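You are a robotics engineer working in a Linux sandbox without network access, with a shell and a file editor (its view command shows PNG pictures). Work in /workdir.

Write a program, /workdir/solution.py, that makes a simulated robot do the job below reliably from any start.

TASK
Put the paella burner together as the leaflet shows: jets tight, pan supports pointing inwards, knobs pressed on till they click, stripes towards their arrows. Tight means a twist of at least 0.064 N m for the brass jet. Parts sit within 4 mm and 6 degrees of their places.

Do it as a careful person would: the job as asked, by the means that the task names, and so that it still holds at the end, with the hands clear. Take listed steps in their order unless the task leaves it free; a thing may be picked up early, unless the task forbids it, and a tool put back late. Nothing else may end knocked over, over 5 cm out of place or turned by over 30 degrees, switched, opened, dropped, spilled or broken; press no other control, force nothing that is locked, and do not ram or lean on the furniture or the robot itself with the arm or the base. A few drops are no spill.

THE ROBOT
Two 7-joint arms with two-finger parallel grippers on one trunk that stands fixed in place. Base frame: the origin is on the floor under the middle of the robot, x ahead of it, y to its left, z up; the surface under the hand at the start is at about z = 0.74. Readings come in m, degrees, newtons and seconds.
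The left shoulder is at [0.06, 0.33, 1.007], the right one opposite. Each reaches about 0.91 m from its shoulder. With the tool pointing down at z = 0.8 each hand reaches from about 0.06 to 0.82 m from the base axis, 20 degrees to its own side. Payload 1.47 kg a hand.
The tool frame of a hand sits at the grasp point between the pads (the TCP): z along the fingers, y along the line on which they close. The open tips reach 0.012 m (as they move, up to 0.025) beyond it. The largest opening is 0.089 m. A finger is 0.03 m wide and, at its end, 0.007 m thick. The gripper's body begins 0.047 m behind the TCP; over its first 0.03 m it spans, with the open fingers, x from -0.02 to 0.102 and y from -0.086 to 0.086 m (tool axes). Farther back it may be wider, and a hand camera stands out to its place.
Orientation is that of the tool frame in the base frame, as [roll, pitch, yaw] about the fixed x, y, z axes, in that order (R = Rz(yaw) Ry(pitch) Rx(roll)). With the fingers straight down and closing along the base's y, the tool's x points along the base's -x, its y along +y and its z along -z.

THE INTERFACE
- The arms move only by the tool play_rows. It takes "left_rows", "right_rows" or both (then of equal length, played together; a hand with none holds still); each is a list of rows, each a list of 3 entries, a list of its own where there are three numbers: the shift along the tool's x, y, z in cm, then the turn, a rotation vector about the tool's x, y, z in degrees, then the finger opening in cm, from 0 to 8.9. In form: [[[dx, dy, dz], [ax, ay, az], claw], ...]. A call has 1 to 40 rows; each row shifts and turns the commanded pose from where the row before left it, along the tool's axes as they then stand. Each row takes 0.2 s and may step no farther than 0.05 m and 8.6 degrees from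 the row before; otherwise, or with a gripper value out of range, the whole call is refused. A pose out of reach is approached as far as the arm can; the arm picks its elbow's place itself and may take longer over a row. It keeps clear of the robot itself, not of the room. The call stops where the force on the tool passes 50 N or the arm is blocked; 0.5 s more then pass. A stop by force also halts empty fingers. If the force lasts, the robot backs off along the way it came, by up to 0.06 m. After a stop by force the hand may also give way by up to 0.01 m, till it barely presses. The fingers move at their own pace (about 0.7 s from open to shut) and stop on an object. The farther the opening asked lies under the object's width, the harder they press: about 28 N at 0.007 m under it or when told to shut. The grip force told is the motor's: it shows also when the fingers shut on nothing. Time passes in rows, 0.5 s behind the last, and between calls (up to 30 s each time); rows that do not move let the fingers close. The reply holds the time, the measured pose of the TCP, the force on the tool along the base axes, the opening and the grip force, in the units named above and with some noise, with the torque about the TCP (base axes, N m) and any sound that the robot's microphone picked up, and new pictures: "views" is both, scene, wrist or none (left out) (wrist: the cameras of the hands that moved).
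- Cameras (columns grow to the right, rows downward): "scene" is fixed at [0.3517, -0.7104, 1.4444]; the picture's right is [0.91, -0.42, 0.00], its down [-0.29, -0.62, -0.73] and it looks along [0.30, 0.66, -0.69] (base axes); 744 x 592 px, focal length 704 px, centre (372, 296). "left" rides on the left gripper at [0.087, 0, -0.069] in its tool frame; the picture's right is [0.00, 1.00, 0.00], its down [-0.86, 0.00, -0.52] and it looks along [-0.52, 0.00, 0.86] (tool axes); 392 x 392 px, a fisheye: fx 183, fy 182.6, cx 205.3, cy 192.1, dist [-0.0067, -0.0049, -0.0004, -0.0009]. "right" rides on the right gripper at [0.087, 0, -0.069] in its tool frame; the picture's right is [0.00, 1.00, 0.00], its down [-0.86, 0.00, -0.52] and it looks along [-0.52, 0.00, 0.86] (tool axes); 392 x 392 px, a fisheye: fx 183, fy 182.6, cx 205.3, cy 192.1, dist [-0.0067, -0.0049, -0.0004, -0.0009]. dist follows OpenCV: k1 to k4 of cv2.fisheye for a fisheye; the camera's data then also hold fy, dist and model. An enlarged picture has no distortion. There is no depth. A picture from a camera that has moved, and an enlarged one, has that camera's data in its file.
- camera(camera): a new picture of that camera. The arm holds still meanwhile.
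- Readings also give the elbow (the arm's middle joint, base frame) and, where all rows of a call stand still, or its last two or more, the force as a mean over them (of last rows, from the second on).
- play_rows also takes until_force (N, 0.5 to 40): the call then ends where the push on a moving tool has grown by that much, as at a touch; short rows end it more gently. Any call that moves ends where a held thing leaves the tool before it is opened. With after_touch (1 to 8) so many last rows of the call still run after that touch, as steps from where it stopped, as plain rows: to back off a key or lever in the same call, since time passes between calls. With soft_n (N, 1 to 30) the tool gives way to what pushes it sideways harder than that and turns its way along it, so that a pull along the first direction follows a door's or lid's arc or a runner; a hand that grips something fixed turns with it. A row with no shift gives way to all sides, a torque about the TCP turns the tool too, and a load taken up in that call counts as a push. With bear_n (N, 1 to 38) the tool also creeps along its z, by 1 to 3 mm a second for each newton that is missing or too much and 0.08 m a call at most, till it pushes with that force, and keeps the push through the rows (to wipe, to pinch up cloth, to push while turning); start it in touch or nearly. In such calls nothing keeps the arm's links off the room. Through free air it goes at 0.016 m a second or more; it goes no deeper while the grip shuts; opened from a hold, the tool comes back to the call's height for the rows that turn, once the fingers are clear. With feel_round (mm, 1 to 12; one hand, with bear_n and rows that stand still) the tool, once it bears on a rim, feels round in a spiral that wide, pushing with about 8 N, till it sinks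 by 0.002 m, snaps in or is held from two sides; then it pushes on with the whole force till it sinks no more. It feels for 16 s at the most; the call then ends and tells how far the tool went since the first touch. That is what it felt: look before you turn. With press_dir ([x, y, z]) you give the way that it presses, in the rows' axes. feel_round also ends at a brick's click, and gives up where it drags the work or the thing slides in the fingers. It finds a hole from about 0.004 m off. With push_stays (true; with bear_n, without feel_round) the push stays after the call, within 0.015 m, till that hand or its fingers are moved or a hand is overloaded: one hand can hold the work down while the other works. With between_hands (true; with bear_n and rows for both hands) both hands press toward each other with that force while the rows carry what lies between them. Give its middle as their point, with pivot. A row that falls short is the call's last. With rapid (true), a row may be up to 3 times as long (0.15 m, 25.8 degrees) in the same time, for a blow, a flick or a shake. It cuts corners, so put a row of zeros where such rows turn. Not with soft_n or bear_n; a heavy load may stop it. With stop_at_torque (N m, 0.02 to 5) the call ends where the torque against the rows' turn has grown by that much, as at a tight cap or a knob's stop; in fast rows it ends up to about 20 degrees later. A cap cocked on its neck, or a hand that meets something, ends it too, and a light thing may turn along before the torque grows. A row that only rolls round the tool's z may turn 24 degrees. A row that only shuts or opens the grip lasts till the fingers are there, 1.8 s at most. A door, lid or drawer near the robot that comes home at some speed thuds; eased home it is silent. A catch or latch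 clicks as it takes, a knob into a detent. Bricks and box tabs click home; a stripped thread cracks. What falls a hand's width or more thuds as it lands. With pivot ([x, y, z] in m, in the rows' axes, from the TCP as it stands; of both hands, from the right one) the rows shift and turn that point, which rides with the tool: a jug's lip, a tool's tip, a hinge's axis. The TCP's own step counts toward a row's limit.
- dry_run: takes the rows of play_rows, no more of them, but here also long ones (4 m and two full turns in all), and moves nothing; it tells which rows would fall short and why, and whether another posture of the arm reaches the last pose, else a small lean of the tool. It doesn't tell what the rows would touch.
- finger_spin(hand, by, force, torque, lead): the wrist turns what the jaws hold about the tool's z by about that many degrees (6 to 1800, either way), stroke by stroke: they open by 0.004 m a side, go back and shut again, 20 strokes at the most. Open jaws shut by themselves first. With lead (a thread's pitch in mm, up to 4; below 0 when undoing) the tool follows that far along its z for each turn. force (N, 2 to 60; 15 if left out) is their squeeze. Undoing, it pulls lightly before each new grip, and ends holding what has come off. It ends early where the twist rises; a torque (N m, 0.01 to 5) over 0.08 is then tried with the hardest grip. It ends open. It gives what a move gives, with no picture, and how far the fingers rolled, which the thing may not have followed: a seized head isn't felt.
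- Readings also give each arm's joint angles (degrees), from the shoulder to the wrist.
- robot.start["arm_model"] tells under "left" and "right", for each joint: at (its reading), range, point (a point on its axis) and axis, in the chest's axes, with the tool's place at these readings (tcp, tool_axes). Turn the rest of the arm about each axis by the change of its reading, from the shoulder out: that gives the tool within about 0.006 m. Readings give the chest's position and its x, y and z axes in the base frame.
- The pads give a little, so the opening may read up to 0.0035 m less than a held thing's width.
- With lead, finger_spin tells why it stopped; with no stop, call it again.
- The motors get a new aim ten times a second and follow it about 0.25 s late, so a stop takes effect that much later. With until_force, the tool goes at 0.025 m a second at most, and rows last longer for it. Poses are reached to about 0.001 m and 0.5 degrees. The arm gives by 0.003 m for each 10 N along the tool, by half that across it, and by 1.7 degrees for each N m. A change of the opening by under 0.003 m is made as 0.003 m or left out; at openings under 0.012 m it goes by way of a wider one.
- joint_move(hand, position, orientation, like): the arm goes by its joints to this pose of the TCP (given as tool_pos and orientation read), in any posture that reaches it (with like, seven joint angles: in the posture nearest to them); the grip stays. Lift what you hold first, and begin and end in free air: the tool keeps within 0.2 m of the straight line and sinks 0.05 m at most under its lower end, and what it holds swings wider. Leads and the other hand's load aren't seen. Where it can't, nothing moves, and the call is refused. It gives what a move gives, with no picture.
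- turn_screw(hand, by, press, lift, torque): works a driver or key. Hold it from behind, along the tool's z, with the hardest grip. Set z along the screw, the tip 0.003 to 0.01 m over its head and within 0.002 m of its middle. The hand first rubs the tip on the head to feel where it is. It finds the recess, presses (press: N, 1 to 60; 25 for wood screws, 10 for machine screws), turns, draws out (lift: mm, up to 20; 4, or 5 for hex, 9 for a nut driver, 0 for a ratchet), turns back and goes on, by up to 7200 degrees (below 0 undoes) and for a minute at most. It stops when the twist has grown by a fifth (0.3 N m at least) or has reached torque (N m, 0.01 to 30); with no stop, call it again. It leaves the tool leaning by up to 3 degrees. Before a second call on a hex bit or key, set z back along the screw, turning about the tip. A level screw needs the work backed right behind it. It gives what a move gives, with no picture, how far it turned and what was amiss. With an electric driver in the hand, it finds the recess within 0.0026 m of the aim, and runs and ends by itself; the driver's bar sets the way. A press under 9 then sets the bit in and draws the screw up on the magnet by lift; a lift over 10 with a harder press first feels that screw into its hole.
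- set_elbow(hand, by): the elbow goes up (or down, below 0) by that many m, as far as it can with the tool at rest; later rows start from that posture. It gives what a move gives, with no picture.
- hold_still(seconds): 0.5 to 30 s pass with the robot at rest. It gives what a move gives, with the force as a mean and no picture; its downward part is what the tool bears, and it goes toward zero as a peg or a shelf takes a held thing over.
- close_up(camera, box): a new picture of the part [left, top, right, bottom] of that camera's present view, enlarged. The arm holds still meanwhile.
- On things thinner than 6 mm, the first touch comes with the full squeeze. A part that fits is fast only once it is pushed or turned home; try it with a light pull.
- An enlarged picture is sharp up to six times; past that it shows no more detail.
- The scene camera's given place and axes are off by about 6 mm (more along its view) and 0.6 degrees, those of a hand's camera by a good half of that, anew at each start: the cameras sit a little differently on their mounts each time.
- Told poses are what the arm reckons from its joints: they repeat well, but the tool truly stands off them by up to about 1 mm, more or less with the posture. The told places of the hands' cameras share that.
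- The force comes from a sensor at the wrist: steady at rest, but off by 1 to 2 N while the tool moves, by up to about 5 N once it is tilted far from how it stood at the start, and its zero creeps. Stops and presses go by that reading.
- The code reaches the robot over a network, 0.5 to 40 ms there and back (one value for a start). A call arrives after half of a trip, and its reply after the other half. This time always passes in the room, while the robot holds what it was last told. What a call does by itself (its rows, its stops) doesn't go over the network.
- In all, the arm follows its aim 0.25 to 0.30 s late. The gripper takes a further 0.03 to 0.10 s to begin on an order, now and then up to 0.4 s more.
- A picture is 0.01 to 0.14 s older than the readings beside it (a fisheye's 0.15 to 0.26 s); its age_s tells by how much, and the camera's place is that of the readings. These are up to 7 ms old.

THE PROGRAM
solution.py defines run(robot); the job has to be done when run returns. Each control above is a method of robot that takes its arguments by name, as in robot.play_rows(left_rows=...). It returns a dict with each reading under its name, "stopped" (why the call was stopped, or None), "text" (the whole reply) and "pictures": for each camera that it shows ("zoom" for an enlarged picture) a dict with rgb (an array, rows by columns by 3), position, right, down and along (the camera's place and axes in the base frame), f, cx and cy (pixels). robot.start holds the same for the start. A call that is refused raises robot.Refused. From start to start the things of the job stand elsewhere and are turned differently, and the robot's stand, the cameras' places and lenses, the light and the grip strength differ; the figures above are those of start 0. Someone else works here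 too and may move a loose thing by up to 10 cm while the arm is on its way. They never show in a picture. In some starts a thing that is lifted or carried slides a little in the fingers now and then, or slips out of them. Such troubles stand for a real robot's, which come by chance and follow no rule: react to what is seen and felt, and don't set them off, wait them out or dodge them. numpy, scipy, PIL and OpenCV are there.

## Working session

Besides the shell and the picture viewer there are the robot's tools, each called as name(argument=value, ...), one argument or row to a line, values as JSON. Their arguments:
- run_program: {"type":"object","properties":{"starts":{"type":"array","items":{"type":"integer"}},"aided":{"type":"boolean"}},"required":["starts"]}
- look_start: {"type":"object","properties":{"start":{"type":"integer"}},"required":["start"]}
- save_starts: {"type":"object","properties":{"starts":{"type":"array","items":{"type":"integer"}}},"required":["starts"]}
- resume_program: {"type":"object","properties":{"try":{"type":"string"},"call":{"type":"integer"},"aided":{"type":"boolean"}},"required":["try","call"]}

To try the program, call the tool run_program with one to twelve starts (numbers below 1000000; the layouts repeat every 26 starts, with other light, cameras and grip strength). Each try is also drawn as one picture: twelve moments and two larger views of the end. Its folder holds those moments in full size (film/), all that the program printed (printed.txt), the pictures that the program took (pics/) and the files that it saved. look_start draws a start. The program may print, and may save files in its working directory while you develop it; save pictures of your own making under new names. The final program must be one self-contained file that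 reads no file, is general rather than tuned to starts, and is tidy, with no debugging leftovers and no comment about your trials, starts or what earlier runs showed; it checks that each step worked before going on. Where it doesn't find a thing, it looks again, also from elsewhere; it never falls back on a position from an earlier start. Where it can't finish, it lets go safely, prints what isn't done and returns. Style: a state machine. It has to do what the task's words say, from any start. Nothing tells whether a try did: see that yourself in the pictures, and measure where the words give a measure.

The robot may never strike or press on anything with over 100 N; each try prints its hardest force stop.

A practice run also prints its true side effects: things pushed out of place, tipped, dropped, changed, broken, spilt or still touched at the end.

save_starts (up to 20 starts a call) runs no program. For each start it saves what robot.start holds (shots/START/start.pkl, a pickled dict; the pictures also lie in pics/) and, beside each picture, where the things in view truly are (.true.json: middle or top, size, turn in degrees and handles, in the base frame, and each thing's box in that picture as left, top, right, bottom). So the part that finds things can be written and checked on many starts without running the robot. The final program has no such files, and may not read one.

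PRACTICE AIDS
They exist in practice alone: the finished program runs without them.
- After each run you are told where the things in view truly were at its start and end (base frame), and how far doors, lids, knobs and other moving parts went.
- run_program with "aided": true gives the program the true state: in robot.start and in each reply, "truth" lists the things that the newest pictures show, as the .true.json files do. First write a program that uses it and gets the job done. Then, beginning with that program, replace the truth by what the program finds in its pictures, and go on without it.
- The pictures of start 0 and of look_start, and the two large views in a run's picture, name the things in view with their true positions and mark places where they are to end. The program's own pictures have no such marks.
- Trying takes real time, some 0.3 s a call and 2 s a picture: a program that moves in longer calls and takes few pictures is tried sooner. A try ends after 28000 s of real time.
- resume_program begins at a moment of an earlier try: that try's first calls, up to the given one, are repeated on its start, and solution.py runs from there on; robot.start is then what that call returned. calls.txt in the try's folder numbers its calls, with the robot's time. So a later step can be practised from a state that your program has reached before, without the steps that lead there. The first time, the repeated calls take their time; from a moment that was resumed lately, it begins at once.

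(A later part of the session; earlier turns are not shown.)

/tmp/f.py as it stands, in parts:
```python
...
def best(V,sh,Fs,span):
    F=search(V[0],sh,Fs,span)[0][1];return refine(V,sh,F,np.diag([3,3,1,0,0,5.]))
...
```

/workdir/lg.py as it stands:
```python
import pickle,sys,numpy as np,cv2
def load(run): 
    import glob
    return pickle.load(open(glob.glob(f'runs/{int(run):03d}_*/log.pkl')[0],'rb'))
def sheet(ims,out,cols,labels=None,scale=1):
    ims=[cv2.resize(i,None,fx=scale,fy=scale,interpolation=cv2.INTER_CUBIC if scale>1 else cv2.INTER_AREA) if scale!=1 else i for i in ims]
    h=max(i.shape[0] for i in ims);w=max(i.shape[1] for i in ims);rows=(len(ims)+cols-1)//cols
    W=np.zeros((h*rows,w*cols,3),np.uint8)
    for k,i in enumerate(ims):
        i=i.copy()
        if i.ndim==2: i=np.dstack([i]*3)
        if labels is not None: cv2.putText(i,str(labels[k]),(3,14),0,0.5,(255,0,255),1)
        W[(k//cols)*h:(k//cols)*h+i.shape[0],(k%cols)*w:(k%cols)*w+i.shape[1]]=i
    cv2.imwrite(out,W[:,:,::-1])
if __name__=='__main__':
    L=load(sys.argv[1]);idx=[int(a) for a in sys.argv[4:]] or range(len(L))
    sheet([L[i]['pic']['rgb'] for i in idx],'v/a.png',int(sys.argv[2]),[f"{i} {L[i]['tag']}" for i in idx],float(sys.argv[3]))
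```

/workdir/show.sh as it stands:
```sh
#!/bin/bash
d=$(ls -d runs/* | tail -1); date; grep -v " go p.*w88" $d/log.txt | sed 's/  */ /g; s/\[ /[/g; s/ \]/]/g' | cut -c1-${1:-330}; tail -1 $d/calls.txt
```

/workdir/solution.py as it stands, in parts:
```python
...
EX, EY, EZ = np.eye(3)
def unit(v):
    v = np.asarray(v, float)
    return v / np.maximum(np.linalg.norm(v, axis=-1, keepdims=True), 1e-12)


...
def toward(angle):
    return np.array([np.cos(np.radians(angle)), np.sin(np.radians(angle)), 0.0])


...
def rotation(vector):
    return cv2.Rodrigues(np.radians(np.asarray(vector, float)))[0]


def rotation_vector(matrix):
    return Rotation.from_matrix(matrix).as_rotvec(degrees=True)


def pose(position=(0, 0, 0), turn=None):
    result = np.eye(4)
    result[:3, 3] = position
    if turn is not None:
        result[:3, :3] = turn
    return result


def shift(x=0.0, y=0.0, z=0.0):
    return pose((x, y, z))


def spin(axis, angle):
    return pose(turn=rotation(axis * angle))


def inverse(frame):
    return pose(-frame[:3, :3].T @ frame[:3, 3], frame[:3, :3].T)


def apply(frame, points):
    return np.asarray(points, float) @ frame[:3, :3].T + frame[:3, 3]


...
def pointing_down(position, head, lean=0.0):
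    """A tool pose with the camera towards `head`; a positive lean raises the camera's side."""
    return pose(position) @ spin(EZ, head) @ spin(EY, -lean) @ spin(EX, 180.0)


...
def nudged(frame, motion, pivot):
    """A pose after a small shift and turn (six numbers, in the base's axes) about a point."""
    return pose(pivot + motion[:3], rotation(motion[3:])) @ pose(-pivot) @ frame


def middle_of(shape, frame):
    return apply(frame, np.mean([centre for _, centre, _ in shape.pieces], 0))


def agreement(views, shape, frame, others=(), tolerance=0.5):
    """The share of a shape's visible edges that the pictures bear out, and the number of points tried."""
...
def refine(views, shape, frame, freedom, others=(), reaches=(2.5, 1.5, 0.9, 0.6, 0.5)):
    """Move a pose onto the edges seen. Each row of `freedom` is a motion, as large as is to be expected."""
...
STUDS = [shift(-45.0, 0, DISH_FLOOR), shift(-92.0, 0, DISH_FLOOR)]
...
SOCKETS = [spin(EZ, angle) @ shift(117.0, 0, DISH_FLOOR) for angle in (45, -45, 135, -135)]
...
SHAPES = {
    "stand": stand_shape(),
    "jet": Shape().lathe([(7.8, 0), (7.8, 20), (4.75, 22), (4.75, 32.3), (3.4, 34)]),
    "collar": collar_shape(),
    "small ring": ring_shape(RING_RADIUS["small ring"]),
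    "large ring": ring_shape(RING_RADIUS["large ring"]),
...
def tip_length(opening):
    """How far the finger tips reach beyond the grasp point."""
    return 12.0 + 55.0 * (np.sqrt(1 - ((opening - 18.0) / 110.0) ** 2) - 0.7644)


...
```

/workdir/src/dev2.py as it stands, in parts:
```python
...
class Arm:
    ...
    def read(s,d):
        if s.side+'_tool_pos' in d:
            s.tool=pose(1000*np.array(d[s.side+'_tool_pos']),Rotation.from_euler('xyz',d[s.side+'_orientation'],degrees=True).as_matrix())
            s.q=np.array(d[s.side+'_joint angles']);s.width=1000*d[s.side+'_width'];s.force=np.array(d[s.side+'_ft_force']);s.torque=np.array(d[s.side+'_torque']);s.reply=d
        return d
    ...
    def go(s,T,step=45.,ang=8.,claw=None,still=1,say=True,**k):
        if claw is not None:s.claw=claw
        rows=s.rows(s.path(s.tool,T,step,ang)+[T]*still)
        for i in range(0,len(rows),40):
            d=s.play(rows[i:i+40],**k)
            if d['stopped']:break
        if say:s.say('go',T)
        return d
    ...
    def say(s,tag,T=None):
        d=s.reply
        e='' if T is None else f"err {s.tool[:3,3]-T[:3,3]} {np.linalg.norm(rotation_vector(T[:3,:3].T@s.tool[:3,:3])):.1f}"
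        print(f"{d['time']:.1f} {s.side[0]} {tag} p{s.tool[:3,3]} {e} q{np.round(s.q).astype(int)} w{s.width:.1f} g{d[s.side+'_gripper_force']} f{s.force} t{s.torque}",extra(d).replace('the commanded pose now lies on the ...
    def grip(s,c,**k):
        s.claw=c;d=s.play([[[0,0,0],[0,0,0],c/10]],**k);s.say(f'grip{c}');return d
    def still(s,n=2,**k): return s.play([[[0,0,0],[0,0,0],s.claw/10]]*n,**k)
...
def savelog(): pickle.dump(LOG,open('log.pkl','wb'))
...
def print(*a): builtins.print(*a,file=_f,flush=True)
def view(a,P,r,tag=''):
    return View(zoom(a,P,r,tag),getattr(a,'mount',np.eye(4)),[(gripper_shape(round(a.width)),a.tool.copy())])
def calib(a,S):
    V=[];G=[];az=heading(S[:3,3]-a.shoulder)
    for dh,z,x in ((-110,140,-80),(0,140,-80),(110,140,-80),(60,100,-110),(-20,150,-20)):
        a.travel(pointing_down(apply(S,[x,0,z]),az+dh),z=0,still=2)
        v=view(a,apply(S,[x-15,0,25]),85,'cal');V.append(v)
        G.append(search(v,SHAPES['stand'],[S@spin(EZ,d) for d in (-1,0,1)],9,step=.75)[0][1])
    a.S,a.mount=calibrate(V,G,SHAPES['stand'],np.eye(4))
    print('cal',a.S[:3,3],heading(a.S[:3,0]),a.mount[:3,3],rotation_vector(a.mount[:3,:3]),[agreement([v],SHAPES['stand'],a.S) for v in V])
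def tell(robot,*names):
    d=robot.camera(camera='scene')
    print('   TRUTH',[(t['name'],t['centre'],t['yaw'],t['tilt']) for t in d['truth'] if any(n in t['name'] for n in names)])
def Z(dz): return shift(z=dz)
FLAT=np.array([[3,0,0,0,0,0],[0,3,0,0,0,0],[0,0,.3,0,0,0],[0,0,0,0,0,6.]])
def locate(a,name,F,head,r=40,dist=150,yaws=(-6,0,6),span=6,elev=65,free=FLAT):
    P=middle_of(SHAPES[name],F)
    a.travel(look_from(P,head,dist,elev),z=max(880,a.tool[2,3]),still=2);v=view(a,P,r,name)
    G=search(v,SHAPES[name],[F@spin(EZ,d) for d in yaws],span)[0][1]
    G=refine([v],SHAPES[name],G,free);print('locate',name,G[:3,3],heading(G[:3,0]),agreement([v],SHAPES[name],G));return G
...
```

View /workdir/v/a.png

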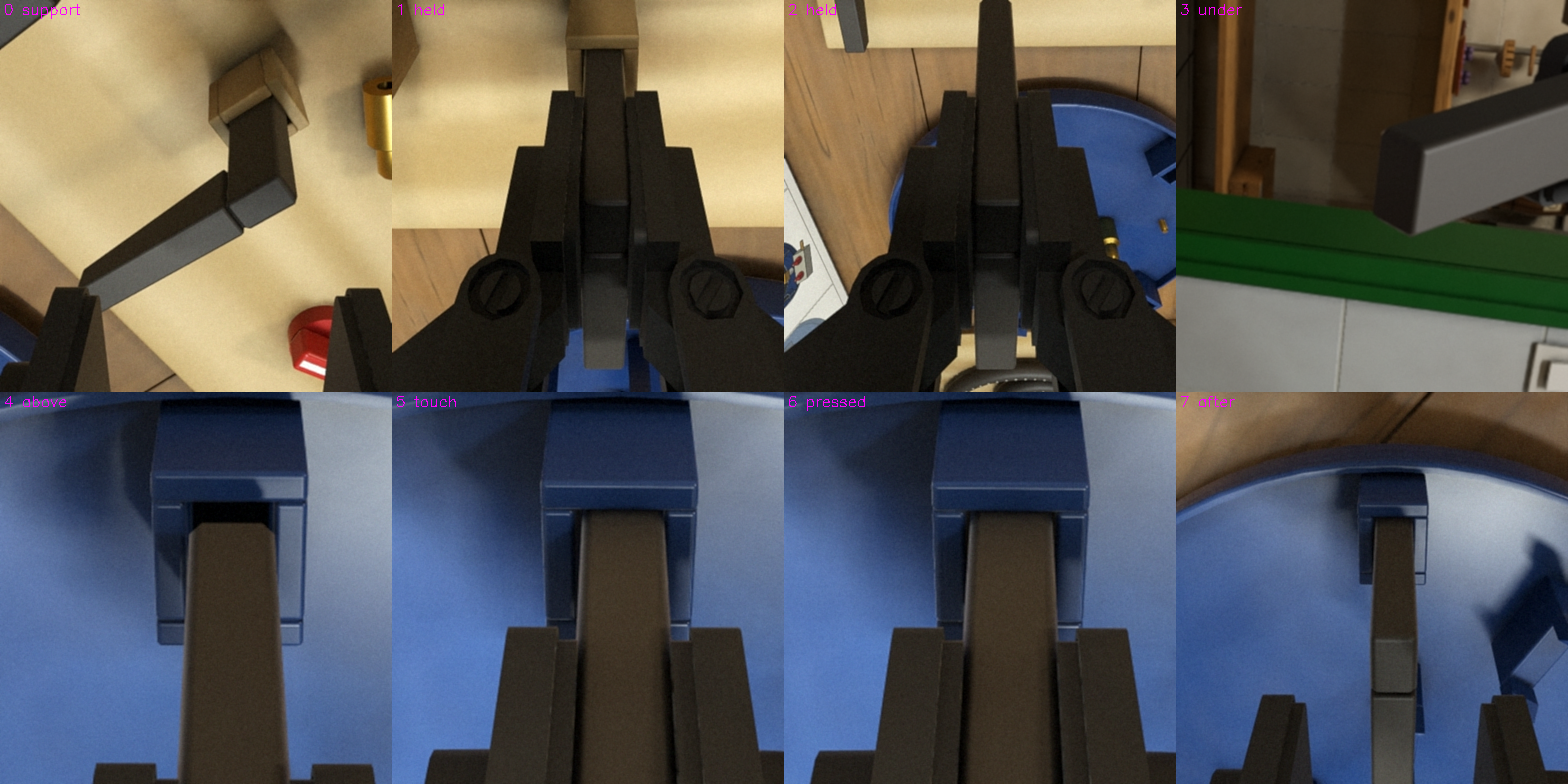

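```bash
cd /workdir; cat > /tmp/e.py <<'EOF'
FULL=np.diag([3,3,3,4,4,3.])
def held(a,name,G,P,r):
    F=a.tool@inverse(G);v=view(a,apply(F,P),r,'held '+name);best=None
    for t in (0,3,6,10):
        F0=nudged(F,np.r_[0,0,0,np.cross(EZ,unit(F[:3,3]-a.tool[:3,3]))*t],a.tool[:3,3]+a.tool[:3,2]*12)
        F1=refine([v],SHAPES[name],F0,FULL);ag=agreement([v],SHAPES[name],F1)
        if best is None or ag[0]>best[0][0]:best=ag,F1
    D=inverse(F)@best[1];print('held',name,D[:3,3],rotation_vector(D[:3,:3]),best[0]);return inverse(best[1])@a.tool
def run(robot):
    R=Arm(robot,'right');R.claw=40;L=Arm(robot,'left')
    S=pose([592.07,-20.83,740.03])@spin(EZ,-2.777)
    try:
        R.go(Z(100)@R.tool);R.go(pointing_down((420,-380,1000),0))
        L.go(pointing_down((450,100,950),0))
        calib(L,S);S=L.S
        K=locate(L,'collar',pose([424,263,750]),0,r=30,yaws=(0,),free=FLAT[:3])
        G=pointing_down((0,0,6+tip_length(24)),0)
        L.claw=42;L.go(Z(45)@K@G,still=2);L.go(K@G,step=10,still=2);L.grip(0);G=inverse(K)@L.tool
        L.go(Z(120)@K@G,still=2);view(L,middle_of(SHAPES['collar'],L.tool@inverse(G)),30,'held')
        T=S@STUDS[0]
        L.go(Z(100)@T@G,still=2);L.go(Z(38)@T@G,step=10,still=2)
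        L.go(Z(-1)@T@G,step=2,until_force=3);L.say('touch');print('base',(inverse(T)@L.tool@inverse(G))[:3,3])
        L.grip(38);L.go(Z(80)@L.tool,still=2);view(L,T[:3,3]+EZ*20,30,'after');tell(robot,'collar')
        n='small ring';r=45
        K=locate(L,n,pose([620,305,750])@spin(EZ,-2),-30,r=80,dist=200)
        G=pointing_down((-r,0,4+tip_length(24)),-90)
        L.claw=40;L.go(Z(45)@K@G,still=2);L.go(K@G,step=10,still=2);L.grip(0);G=inverse(K)@L.tool
        L.go(Z(120)@K@G,still=3);held(L,n,G,(-10,0,9),70)
        T=S@shift(z=44)
        L.go(Z(80)@T@G,still=2);L.go(Z(18)@T@G,step=10,still=2);view(L,apply(T,(-20,0,0)),70,'above')
        L.go(Z(-2)@T@G,step=2,until_force=4);L.say('touch');print('base',(inverse(T)@L.tool@inverse(G))[:3,3]);tell(robot,'ring')
        L.grip(36);L.go(Z(90)@L.tool,still=2);view(L,apply(T,(-10,0,0)),75,'after');tell(robot,'ring')
        n='large ring';r=92
        K=locate(L,n,pose([634,320,750])@spin(EZ,51),-30,r=130,dist=250,span=8)
        for ang,hd in ((0,-90),(-60,-90)):
            G=spin(EZ,ang)@pointing_down((-r,0,2.5+tip_length(24)),hd)
            L.claw=40;L.go(Z(65)@K@G,still=2);L.go(K@G,step=10,still=2);L.grip(0);G=inverse(K)@L.tool
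            L.go(Z(80)@K@G,step=15,still=3);held(L,n,G,(-10,0,9),140);tell(robot,'large')
            L.go(Z(80)@K@G@spin(EZ,40),still=0);L.go(Z(80)@K@G,still=3);held(L,n,G,(-10,0,9),140);tell(robot,'large')
            L.go(K@G,step=8,still=2);L.grip(40);L.go(Z(65)@K@G);tell(robot,'large')
    finally: savelog()
EOF
cat src/[a-d]_*.py src/dev2.py /tmp/e.py > solution.py
```

```text
(no output)
```

resume_program(
  try="011_start25",
  call=121,
  aided=true,
)

```text
start 25: the program ran to its end; ended at 385 s after 77 calls; force stops 0; side effects: none; picture: runs/015_start25/film.png
truly, at the start (base frame, m): burner stand middle [0.571, -0.02, 0.768], turned -93.0 degrees; air collar middle [0.424, 0.263, 0.762], turned -162.0 degrees; large burner ring middle [0.634, 0.32, 0.759], turned -39.0 degrees; air collar middle [0.446, 0.307, 0.762], turned -8.0 degrees; small burner ring middle [0.618, 0.305, 0.759], turned -92.0 degrees; pan support middle [0.683, -0.283, 0.788], turned -93.0 degrees; pan support middle [0.613, -0.279, 0.788], turned -93.0 degrees; pan support middle [0.676, -0.403, 0.788], turned -93.0 degrees; pan support middle [0.607, -0.399, 0.788], turned -93.0 degrees; brass jet middle [0.555, -0.276, 0.758], turned -150.0 degrees; gas knob middle [0.504, -0.26, 0.762], turned -66.0 degrees; brass jet middle [0.573, -0.331, 0.758], turned 151.0 degrees; gas knob middle [0.552, -0.387, 0.762], turned -56.0 degrees; ring board middle [0.575, 0.306, 0.745], turned -92.0 degrees; support board middle [0.565, -0.331, 0.76], turned -93.0 degrees
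truly, at the end (base frame, m): burner stand middle [0.571, -0.02, 0.768], turned -93.0 degrees; air collar middle [0.549, -0.02, 0.772], turned -160.0 degrees; large burner ring middle [0.634, 0.319, 0.759], turned -40.0 degrees; air collar middle [0.446, 0.307, 0.762], turned -8.0 degrees; small burner ring middle [0.599, -0.022, 0.797], turned -92.0 degrees; pan support middle [0.691, -0.281, 0.787], turned -94.0 degrees; pan support middle [0.621, -0.276, 0.788], turned -94.0 degrees; pan support middle [0.681, -0.401, 0.787], turned -94.0 degrees; pan support middle [0.612, -0.395, 0.787], turned -94.0 degrees; gas knob middle [0.512, -0.254, 0.762], turned -67.0 degrees; brass jet middle [0.579, -0.327, 0.758], turned -119.0 degrees; gas knob middle [0.557, -0.382, 0.762], turned -58.0 degrees; ring board middle [0.575, 0.306, 0.745], turned -92.0 degrees; support board middle [0.572, -0.327, 0.76], turned -94.0 degrees
```

```bash
cd /workdir && ./show.sh 420; python3 lg.py $(ls runs | tail -1 | cut -c1-3) 4 1 5 6 7 8 9 10 11 12 13 14 15 16
```

```text
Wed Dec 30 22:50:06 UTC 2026
264.5 r go p[547.6 -19.3 890.9] err [-0.3 -0.2 -0.2] 0.0 q[40 24 -9 98 4 57 37] w39.8 g0.1 f[-0.2 0. -0.4] t[0. -0.04 0.] 
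267.4 r go p[421.1 -380.1 1000.6] err [1.1 -0.1 0.6] 0.2 q[23 -24 -26 132 -11 70 2] w39.8 g0.1 f[-0.3 -0.1 -0.6] t[0.01 -0.05 0.] 
cal [594.82 -21.56 740.05] -2.8819291591178486 [2.69 -2.03 2.6] [0.21 0.19 0.11] [(0.728, 625), (0.7916083916083916, 715), (0.7637795275590551, 635), (0.7577160493827161, 648), (0.7038123167155426, 682)]
locate collar [424. 262.89 750.04] 0.0 (0.9498207885304659, 279)
296.9 l go p[423.6 263. 825.6] err [-0.4 0.11 -0.31] 0.2 q[4 -4 6 148 1 36 10] w41.7 g0.0 f[-0.2 -0.3 0.2] t[0.02 -0.03 0.] 
299.3 l go p[423.4 262.8 781.2] err [-0.6 -0.09 0.29] 0.2 q[4 3 6 150 -1 28 12] w41.7 g0.0 f[-0.2 -0.2 0.4] t[0.01 -0.03 -0.02] 
300.5 l grip0 p[423.4 262.8 781.3] q[4 3 6 150 -1 28 11] w21.8 g28.1 f[-0.3 -0.2 0.5] t[0. -0.05 -0.01] 
302.5 l go p[423.5 263.2 901.1] err [0.1 0.4 -0.2] 0.0 q[4 -14 6 143 2 51 9] w21.8 g27.9 f[-0.1 -0.3 0.1] t[0.02 -0.02 -0.02] 
305.3 l go p[549.6 -19.8 891.] err [0.33 -0.44 -0.31] 0.3 q[22 30 17 90 -10 62 39] w21.8 g27.7 f[-0.4 -0.1 0.3] t[-0.01 -0.05 -0.02] 
308.1 l go p[548.6 -19.3 829.5] err [-0.67 0.06 0.19] 0.4 q[23 35 16 93 -11 54 40] w21.8 g28.0 f[-0.3 -0.2 0.2] t[0. -0.05 -0.02] 
313.2 l go p[549.1 -19.4 791.4] err [-0.17 -0.04 1.09] 0.7 q[23 38 15 94 -12 50 40] w21.8 g28.3 f[-0.7 -0.1 1.3] t[0.04 -0.07 -0.01] stopped in row 23 (left hand): TOUCH; 
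313.2 l touch p[549.1 -19.4 791.4] q[23 38 15 94 -12 50 40] w21.8 g28.3 f[-0.7 -0.1 1.3] t[0.04 -0.07 -0.01] stopped in row 23 (left hand): TOUCH; 
base [-0.49 -0.1 0.08]
314.2 l grip38 p[549.1 -19.4 791.4] q[23 38 15 94 -12 50 40] w38.2 g0.1 f[-0.4 -0.2 0.5] t[0.01 -0.06 -0.02] 
315.6 l go p[549.1 -19.2 871.6] err [0. 0.2 0.2] 0.0 q[22 32 16 91 -9 60 39] w38.2 g0.1 f[-0.4 -0.3 0.3] t[0.02 -0.06 -0.01] 
 TRUTH [('air collar', [0.549, -0.02, 0.772], -160.0, 0), ('air collar', [0.446, 0.307, 0.762], -8.0, 0)]
320.4 l go p[616.1 305.4 871.4] err [0.04 -0.9 0.06] 0.1 q[-8 23 12 104 -6 54 -24] w38.2 g0.0 f[-0.2 -0.3 0.4] t[0.03 -0.03 0.] 
locate small ring [617.09 304.72 749.94] -1.5720174676833834 (0.7156862745098039, 306)
323.6 l go p[572.3 306.3 823.5] err [0.19 0.34 -0.32] 0.5 q[-17 20 21 118 -10 43 -82] w38.2 g0.1 f[-0.1 -0.2 0.5] t[0.01 -0.01 -0.01] 
326.6 l go p[574.7 305. 787.3] err [2.59 -0.96 8.48] 0.4 q[-16 25 20 118 -12 39 -80] w42.9 g6.1 f[-3.7 -0.1 15.] t[-0.17 0.17 -0.01] 
328.1 l grip0 p[580. 305.5 791.5] q[-16 25 20 117 -13 39 -80] w24.6 g27.4 f[5.3 0.3 16.] t[-0.19 0.1 0.] 
330.3 l go p[573.5 305.4 899.2] err [-6.5 -0.1 -12.3] 1.1 q[-18 14 22 113 -6 55 -84] w24.6 g27.2 f[-0.5 -0.2 -1.5] t[0. -0.01 0.] 
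held small ring [-2.79 -0.57 -3.52] [-0.26 6.31 -0.12] (0.13733905579399142, 233)
333.4 l go p[559.4 -19.7 905.4] err [1.65 0.24 -0.21] 0.2 q[13 32 28 87 -17 64 -48] w24.6 g27.5 f[-0.4 -0.1 -1.3] t[0.01 0.02 0.] 
336.2 l go p[557.6 -19.7 843.9] err [-0.15 0.24 0.29] 0.2 q[12 36 29 92 -21 56 -45] w24.6 g27.5 f[-0.4 -0.3 -1.3] t[0.02 0.02 -0.01] 
338.1 l go p[558. -19.7 835.2] err [0.25 0.24 11.59] 0.4 q[12 37 29 92 -21 55 -45] w24.6 g27.5 f[-0.2 -0.2 0.2] t[0.02 0.02 -0.02] stopped in row 7 (left hand): TOUCH; 
338.1 l touch p[558. -19.7 835.2] q[12 37 29 92 -21 55 -45] w24.6 g27.5 f[-0.2 -0.2 0.2] t[0.02 0.02 -0.02] stopped in row 7 (left hand): TOUCH; 
base [0.23 -0.03 9.59]
 TRUTH [('large burner ring', [0.634, 0.318, 0.759], -40.0, 0), ('small burner ring', [0.605, -0.021, 0.81], -93.0, 7), ('ring board', [0.575, 0.306, 0.745], -92.0, 0)]
339.1 l grip36 p[557.5 -20.4 835.5] q[12 37 29 92 -21 55 -45] w35.5 g0.0 f[-0.3 -0.1 0.2] t[-0.01 -0.05 -0.01] 
340.5 l go p[557.9 -20.3 925.9] err [0.4 0.1 0.4] 0.0 q[12 31 31 86 -17 66 -48] w35.5 g0.1 f[-0.4 -0.2 0.3] t[0.01 -0.06 -0.01] 
 TRUTH [('large burner ring', [0.634, 0.318, 0.759], -40.0, 0), ('small burner ring', [0.599, -0.022, 0.797], -92.0, 7), ('ring board', [0.575, 0.306, 0.745], -92.0, 0)]
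344.7 l go p[647.8 308.2 916.6] err [-0.04 0.39 -0.06] 0.3 q[-9 26 13 92 -6 63 -24] w35.5 g0.0 f[-0.4 -0.2 0.4] t[0.01 -0.05 -0.01] 
locate large ring [634.07 318.54 749.94] 50.30193296357133 (0.7706766917293233, 266)
346.8 l go p[574.9 248.2 843.2] err [-0.41 0.44 0.89] 0.4 q[-6 19 16 114 -7 48 -25] w39.8 g0.0 f[-0.4 -0.1 0.2] t[-0.01 -0.07 -0.01] 
349.6 l go p[575.8 246.9 777.1] err [0.49 -0.86 -0.21] 0.3 q[-5 27 14 116 -10 38 -24] w39.8 g0.2 f[-0.3 -0.1 0.4] t[-0.01 -0.05 0.] 
350.7 l grip0 p[575.9 246.9 777.2] q[-5 27 14 116 -10 38 -24] w24.2 g28.0 f[0.3 -0.1 0.8] t[-0.24 -0.13 0.02] 
353.5 l go p[575.3 247.4 856.7] err [-0.6 0.5 -0.5] 0.5 q[-6 18 16 114 -6 49 -27] w24.2 g28.5 f[-0.3 -0.2 -2.7] t[-0.18 0.11 -0.02] 
held large ring [0.78 0.26 -0.23] [-0.36 -0.91 0.69] (0.7459016393442623, 122)
 TRUTH [('large burner ring', [0.633, 0.318, 0.838], -40.0, 1)]
355.8 l go p[575.5 246.9 857.9] err [-0.4 0. 0.7] 0.6 q[-11 18 22 114 -9 49 -64] w24.2 g28.0 f[-0.4 0. -2.6] t[-0.07 0.19 -0.01] 
358.6 l go p[576.2 247.5 856.4] err [0.3 0.6 -0.8] 0.6 q[-6 18 16 114 -6 49 -27] w24.2 g28.6 f[-0.4 -0.2 -2.6] t[-0.19 0.11 -0.01] 
held large ring [0.59 -0.08 0.01] [-0.37 -0.89 0.58] (0.768595041322314, 121)
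 TRUTH [('large burner ring', [0.635, 0.318, 0.838], -40.0, 0)]
362.1 l go p[575.6 246.8 777.2] err [-0.3 -0.1 0.] 0.2 q[-4 27 14 116 -10 38 -23] w24.2 g28.1 f[-0.3 -0.1 -2.4] t[-0.2 0.12 -0.01] 
363.1 l grip40 p[576.4 247. 778.3] q[-4 27 14 116 -10 38 -23] w39.8 g0.0 f[-0.5 -0.2 0.2] t[0.01 -0.08 0.] 
364.2 l go p[575.6 246.6 841.6] err [-0.3 -0.3 -0.6] 0.2 q[-5 19 15 115 -7 47 -25] w39.8 g0.1 f[-0.4 -0.2 0.2] t[0.01 -0.03 -0.02] 
 TRUTH [('large burner ring', [0.634, 0.318, 0.759], -40.0, 0)]
367.3 l go p[543.4 334. 842.5] err [0.01 -0.04 0.19] 0.2 q[-21 13 21 123 -7 44 -95] w39.8 g0.0 f[-0.3 -0.3 0.2] t[0.02 -0.05 -0.01] 
370.0 l go p[543.3 334.5 777.4] err [-0.09 0.46 0.09] 0.2 q[-22 22 21 125 -13 35 -91] w39.8 g0.1 f[-0.4 -0.1 0.3] t[0. -0.06 -0.02] 
371.2 l grip0 p[543.3 334.6 777.5] q[-22 22 21 125 -13 35 -91] w19.5 g27.9 f[-0.1 -0.1 0.4] t[-0.05 -0.24 -0.02] 
374.0 l go p[542.8 334.5 857.1] err [-0.5 -0.1 -0.4] 0.1 q[-24 12 24 123 -6 47 -96] w19.5 g27.9 f[-0.2 0. -2.7] t[0.02 0.21 -0.02] 
held large ring [-0. -0.42 -2.03] [0.36 0.39 -0.49] (0.7482014388489209, 139)
 TRUTH [('large burner ring', [0.633, 0.318, 0.837], -40.0, 1)]
376.3 l go p[543.6 334.8 857.4] err [0.3 0.2 -0.1] 0.5 q[-28 12 28 123 -8 46 -134] w19.5 g28.0 f[-0.4 -0.1 -2.6] t[0.19 0.1 -0.03] 
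379.1 l go p[543.2 334.2 857.7] err [-0.1 -0.4 0.2] 0.6 q[-23 12 24 122 -6 48 -96] w19.5 g27.7 f[-0.3 -0.1 -2.6] t[0.04 0.2 -0.02] 
held large ring [-0.19 0.06 -5.7] [2.13 1.97 -0.61] (0.75, 140)
 TRUTH [('large burner ring', [0.633, 0.317, 0.833], -40.0, 4)]
382.8 l go p[543.8 335.2 777.8] err [0.5 0.6 0.3] 1.3 q[-21 21 20 126 -13 34 -91] w19.5 g27.9 f[-1.2 0.1 0.3] t[-0.06 -0.28 -0.01] 
383.8 l grip40 p[544. 335.1 777.8] q[-21 22 20 125 -13 35 -91] w39.8 g0.2 f[-0.5 0. 0.4] t[-0.01 -0.08 -0.01] 
384.9 l go p[542.9 334.3 842.6] err [-0.4 -0.3 0.1] 0.4 q[-23 13 23 124 -7 44 -95] w39.8 g0.1 f[-0.5 0.1 0.3] t[-0.03 -0.08 -0.01] 
 TRUTH [('large burner ring', [0.634, 0.319, 0.759], -40.0, 0)]
198 385.0 s camera
```

View /workdir/v/a.png

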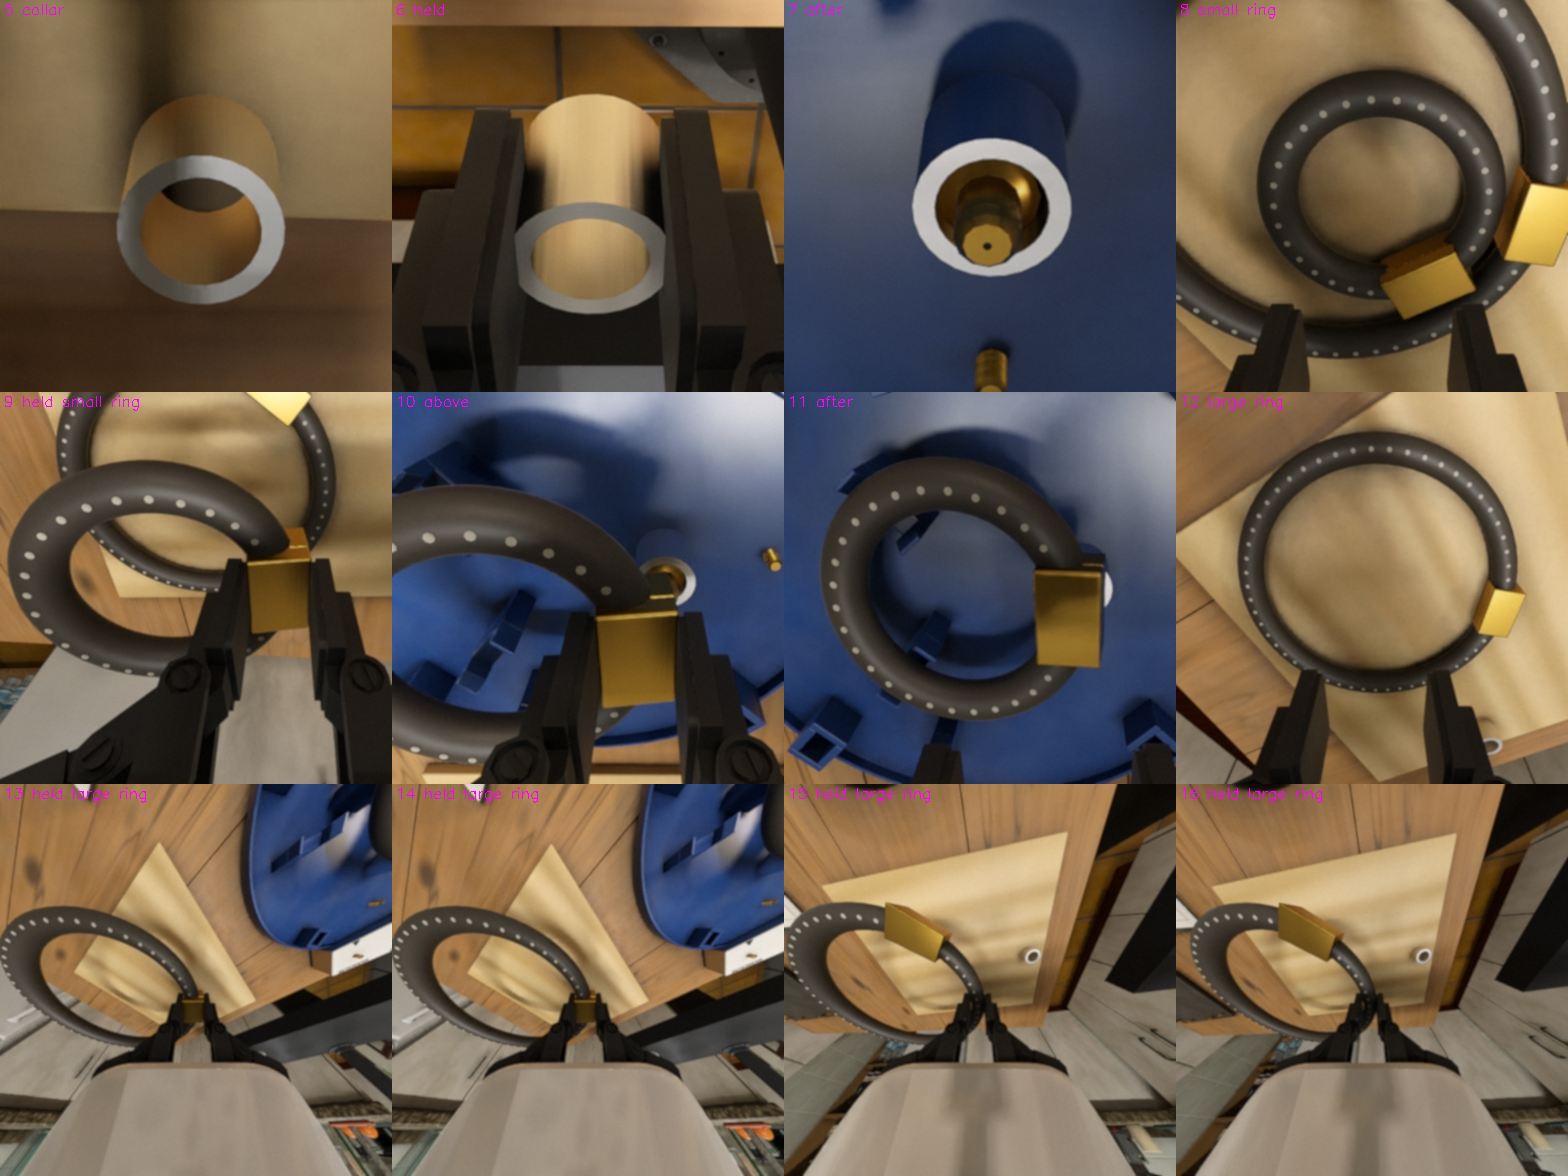

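```bash
cd /workdir
cat > /tmp/e.py <<'EOF'
def run(robot):
    R=Arm(robot,'right');R.claw=25;L=Arm(robot,'left')
    S=pose([592.07,-20.83,740.03])@spin(EZ,-2.777);R.mount=pose([-0.39,-1.02,5.4],rotation([-0.23,0.02,-0.17]))
    try:
        for tq in (0.12,0.15,0.2,0.3,0.45):
            R.read(robot.finger_spin(hand='right',by=90,lead=1.0,torque=tq));R.say('spin%.2f'%tq);tell(robot,'jet')
        R.claw=40;R.go(Z(100)@R.tool)
        K=pose(np.array([691,-281,750])+24*toward(-94))@spin(EZ,-94)
        fr=np.diag([3,3,.5,1,1,3.])
        K=locate(R,'support',K,0,r=55,dist=190,elev=70,free=fr,yaws=(-3,0,3))
        G=pointing_down((-24,0,70),90,30)@shift(z=12-tip_length(64))
        R.claw=80;R.go(Z(55)@K@G,still=2);v=view(R,middle_of(SHAPES['support'],K),55,'hover')
        K=refine([v],SHAPES['support'],K,fr);print(K[:3,3],rotation_vector(K[:3,:3]@spin(EZ,94)[:3,:3]),agreement([v],SHAPES['support'],K))
        R.go(K@G,step=10,still=2);R.grip(0);G=inverse(K)@R.tool
        view(R,middle_of(SHAPES['support'],K),55,'held')
        R.go(Z(40)@K@G,step=4,until_force=15);R.say('pull')
        R.go(Z(140)@K@G,still=2)
        F=R.tool@inverse(G);v=view(R,middle_of(SHAPES['support'],F),55,'held');F1=refine([v],SHAPES['support'],F,np.diag([2,2,2,3,3,3.]));D=inverse(F)@F1;print('held',D[:3,3],rotation_vector(D[:3,:3]),agreement([v],SHAPES['support'],F1))
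        T=S@SOCKETS[1]
        R.go(Z(100)@T@G,still=2);R.go(Z(28)@T@G,step=10,still=2);view(R,T[:3,3]+EZ*24,35,'above');tell(robot,'pan')
        R.go(Z(-1)@T@G,step=2,until_force=3);R.say('touch');print('base',(inverse(T)@R.tool@inverse(G))[:3,3])
        view(R,T[:3,3]+EZ*24,35,'touch')
        if (inverse(T)@R.tool@inverse(G))[2,3]>3:
            R.still(5,bear_n=6,feel_round=3,press_dir=(R.tool[:3,:3].T@-EZ).tolist());R.say('feel');print('base',(inverse(T)@R.tool@inverse(G))[:3,3]);tell(robot,'pan')
        R.grip(80);R.go(Z(60)@R.tool,still=2);view(R,T[:3,3]+EZ*40,50,'after');tell(robot,'pan')
    finally: savelog()
EOF
cat src/[a-d]_*.py src/dev2.py /tmp/e.py > solution.py
```

```text
(no output)
```

resume_program(
  try="011_start25",
  call=121,
  aided=true,
)

```text
start 25: the program ran to its end; ended at 358 s after 31 calls; force stops 0; side effects: none; picture: runs/016_start25/film.png
truly, at the start (base frame, m): burner stand middle [0.571, -0.02, 0.768], turned -93.0 degrees; air collar middle [0.424, 0.263, 0.762], turned -162.0 degrees; large burner ring middle [0.634, 0.32, 0.759], turned -39.0 degrees; air collar middle [0.446, 0.307, 0.762], turned -8.0 degrees; small burner ring middle [0.618, 0.305, 0.759], turned -92.0 degrees; pan support middle [0.683, -0.283, 0.788], turned -93.0 degrees; pan support middle [0.613, -0.279, 0.788], turned -93.0 degrees; pan support middle [0.676, -0.403, 0.788], turned -93.0 degrees; pan support middle [0.607, -0.399, 0.788], turned -93.0 degrees; brass jet middle [0.555, -0.276, 0.758], turned -150.0 degrees; gas knob middle [0.504, -0.26, 0.762], turned -66.0 degrees; brass jet middle [0.573, -0.331, 0.758], turned 151.0 degrees; gas knob middle [0.552, -0.387, 0.762], turned -56.0 degrees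; ring board middle [0.575, 0.306, 0.745], turned -92.0 degrees; support board middle [0.565, -0.331, 0.76], turned -93.0 degrees
truly, at the end (base frame, m): burner stand middle [0.571, -0.02, 0.768], turned -93.0 degrees; air collar middle [0.424, 0.263, 0.762], turned -162.0 degrees; large burner ring middle [0.634, 0.32, 0.759], turned -39.0 degrees; air collar middle [0.446, 0.307, 0.762], turned -8.0 degrees; small burner ring middle [0.618, 0.305, 0.759], turned -92.0 degrees; pan support middle [0.655, -0.09, 0.797], turned -48.0 degrees; pan support middle [0.621, -0.275, 0.787], turned -94.0 degrees; pan support middle [0.682, -0.4, 0.787], turned -94.0 degrees; pan support middle [0.612, -0.395, 0.787], turned -94.0 degrees; brass jet middle [0.549, -0.019, 0.777], turned 142.0 degrees; gas knob middle [0.512, -0.254, 0.762], turned -67.0 degrees; brass jet middle [0.579, -0.327, 0.758], turned -119.0 degrees; gas knob middle [0.558, -0.381, 0.762], turned -58.0 degrees; burner leaflet middle [0.898, -0.006, 0.873], turned -89.0 degrees; ring board middle [0.575, 0.306, 0.745], turned -92.0 degrees; support board middle [0.572, -0.326, 0.76], turned -94.0 degrees
```

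```bash
cd /workdir && ./show.sh 420; python3 lg.py $(ls runs | tail -1 | cut -c1-3) 4 1
```

```text
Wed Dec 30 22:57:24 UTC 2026
274.1 r spin0.12 p[548.1 -19. 791.1] q[42 33 -10 102 7 45 44] w24.6 g0.0 f[-0.3 -0.3 -0.3] t[0.04 -0.05 0.] fingers rolled: 1.0 | strokes: 2 | stopped: the twist at the wrist rose to the torque asked for
 TRUTH [('brass jet', [0.549, -0.019, 0.777], 142.0, 0), ('brass jet', [0.579, -0.327, 0.758], -119.0, 90)]
284.6 r spin0.15 p[548.4 -19.1 791.2] q[42 33 -10 102 7 45 45] w24.6 g0.1 f[-0.4 -0.1 -0.3] t[0.01 -0.06 0.] fingers rolled: 1.0 | strokes: 2 | stopped: the twist at the wrist rose to the torque asked for
 TRUTH [('brass jet', [0.549, -0.019, 0.777], 142.0, 0), ('brass jet', [0.579, -0.327, 0.758], -119.0, 90)]
292.3 r spin0.20 p[548.2 -18.6 791.1] q[52 35 -23 102 17 46 129] w24.6 g0.0 f[-0.2 -0.2 -0.5] t[0.03 -0.03 0.] fingers rolled: 90.0 | strokes: 2
 TRUTH [('brass jet', [0.549, -0.019, 0.777], 142.0, 0), ('brass jet', [0.579, -0.327, 0.758], -119.0, 90)]
306.5 r spin0.30 p[548.3 -18.8 791.4] q[57 37 -28 101 21 47 156] w24.2 g0.1 f[-0.2 -0.1 -0.3] t[0.01 -0.03 0.] fingers rolled: 90.0 | strokes: 2
 TRUTH [('brass jet', [0.549, -0.019, 0.777], 142.0, 0), ('brass jet', [0.579, -0.327, 0.758], -119.0, 90)]
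326.6 r spin0.45 p[548.3 -18.4 791.6] q[52 35 -22 101 16 46 130] w24.6 g0.1 f[-0.3 -0.3 -0.3] t[0.04 -0.05 0.01] fingers rolled: 90.0 | strokes: 2
 TRUTH [('brass jet', [0.549, -0.019, 0.777], 142.0, 0), ('brass jet', [0.579, -0.327, 0.758], -119.0, 90)]
328.4 r go p[547.4 -18.8 891.5] err [-0.9 -0.4 -0.1] 0.4 q[53 26 -24 97 11 58 133] w39.8 g0.0 f[-0.3 -0.1 -0.6] t[0.02 -0.05 0.] 
332.6 r go p[669.8 -288.7 912.] err [1.39 0.48 0.53] 0.3 q[13 31 -12 85 7 66 0] w39.8 g0.1 f[-0.4 -0.2 -0.3] t[0.02 -0.06 0.] 
locate support [687.21 -303.32 750.11] -94.74378364706389 (0.7096774193548387, 279)
334.8 r go p[684.7 -278.3 881.8] err [-0.47 0.21 0.02] 0.4 q[23 22 -18 118 -1 12 13] w79.6 g0.0 f[-0.5 -0.2 -0.6] t[0.02 -0.11 0.01] 
[687.15 -303.29 750.11] [-0.52 -0.58 -0.39] (0.8481012658227848, 158)
337.4 r go p[684.6 -278.2 826.8] err [0.34 0.16 0.09] 0.3 q[20 28 -15 119 1 4 12] w79.6 g0.1 f[-0.6 -0.1 -0.4] t[0.01 -0.11 0.01] 
339.0 r grip0 p[684.8 -278.7 827.4] q[20 28 -15 118 1 4 12] w64.0 g28.3 f[-1.3 -2.3 -0.3] t[-0.08 -0.09 0.01] 
342.4 r go p[685. -278.1 866.6] err [0.2 0.6 -0.8] 0.1 q[22 24 -17 118 0 9 13] w64.0 g27.8 f[-0.4 -0.2 -1.9] t[0.04 -0.11 0.02] 
342.4 r pull p[685. -278.1 866.6] q[22 24 -17 118 0 9 13] w64.0 g27.8 f[-0.4 -0.2 -1.9] t[0.04 -0.11 0.02] 
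344.4 r go p[684.8 -278.6 967.2] err [0. 0.1 -0.2] 0.1 q[24 13 -20 114 -4 24 14] w64.0 g27.5 f[-0.4 -0.2 -2.2] t[0.04 -0.11 0.02] 
held [-0.62 -0.81 -0.51] [-0.49 0.82 -0.61] (0.776536312849162, 179)
347.2 r go p[652.7 -92. 938.] err [0.44 0.21 0.44] 0.3 q[15 18 6 110 21 26 -39] w64.0 g27.7 f[-0.6 -0.5 -1.7] t[0.1 -0.1 0.] 
350.2 r go p[651.8 -92.4 866.1] err [-0.46 -0.19 0.54] 0.2 q[15 25 7 112 27 16 -46] w64.0 g27.2 f[-0.5 -0.3 -1.5] t[0.06 -0.07 -0.01] 
 TRUTH [('pan support', [0.657, -0.089, 0.826], -48.0, 1), ('pan support', [0.621, -0.275, 0.787], -94.0, 2), ('pan support', [0.682, -0.4, 0.787], -94.0, 2), ('pan support', [0.612, -0.395, 0.787], -94.0, 2)]
355.1 r go p[652.2 -92.3 837.5] err [-0.06 -0.09 0.94] 0.2 q[13 28 9 113 29 13 -48] w64.0 g27.6 f[-0.5 0. 0.3] t[0.03 -0.1 -0.02] stopped in row 18 (right hand): TOUCH; 
355.1 r touch p[652.2 -92.3 837.5] q[13 28 9 113 29 13 -48] w64.0 g27.6 f[-0.5 0. 0.3] t[0.03 -0.1 -0.02] stopped in row 18 (right hand): TOUCH; 
base [0.22 -0. -0.]
356.1 r grip80 p[652.2 -92.4 837.4] q[13 28 9 113 29 13 -48] w80.3 g0.1 f[-0.6 -0.2 0.1] t[0.02 -0.09 -0.03] 
357.5 r go p[652.2 -92.4 897.8] err [0. 0. 0.4] 0.1 q[16 22 6 112 25 20 -43] w80.3 g0.0 f[-0.4 -0.2 -0.3] t[0.04 -0.08 -0.02] 
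 TRUTH [('pan support', [0.655, -0.09, 0.797], -48.0, 3), ('pan support', [0.621, -0.275, 0.787], -94.0, 2), ('pan support', [0.682, -0.4, 0.787], -94.0, 2), ('pan support', [0.612, -0.395, 0.787], -94.0, 2)]
152 357.5 s camera
```

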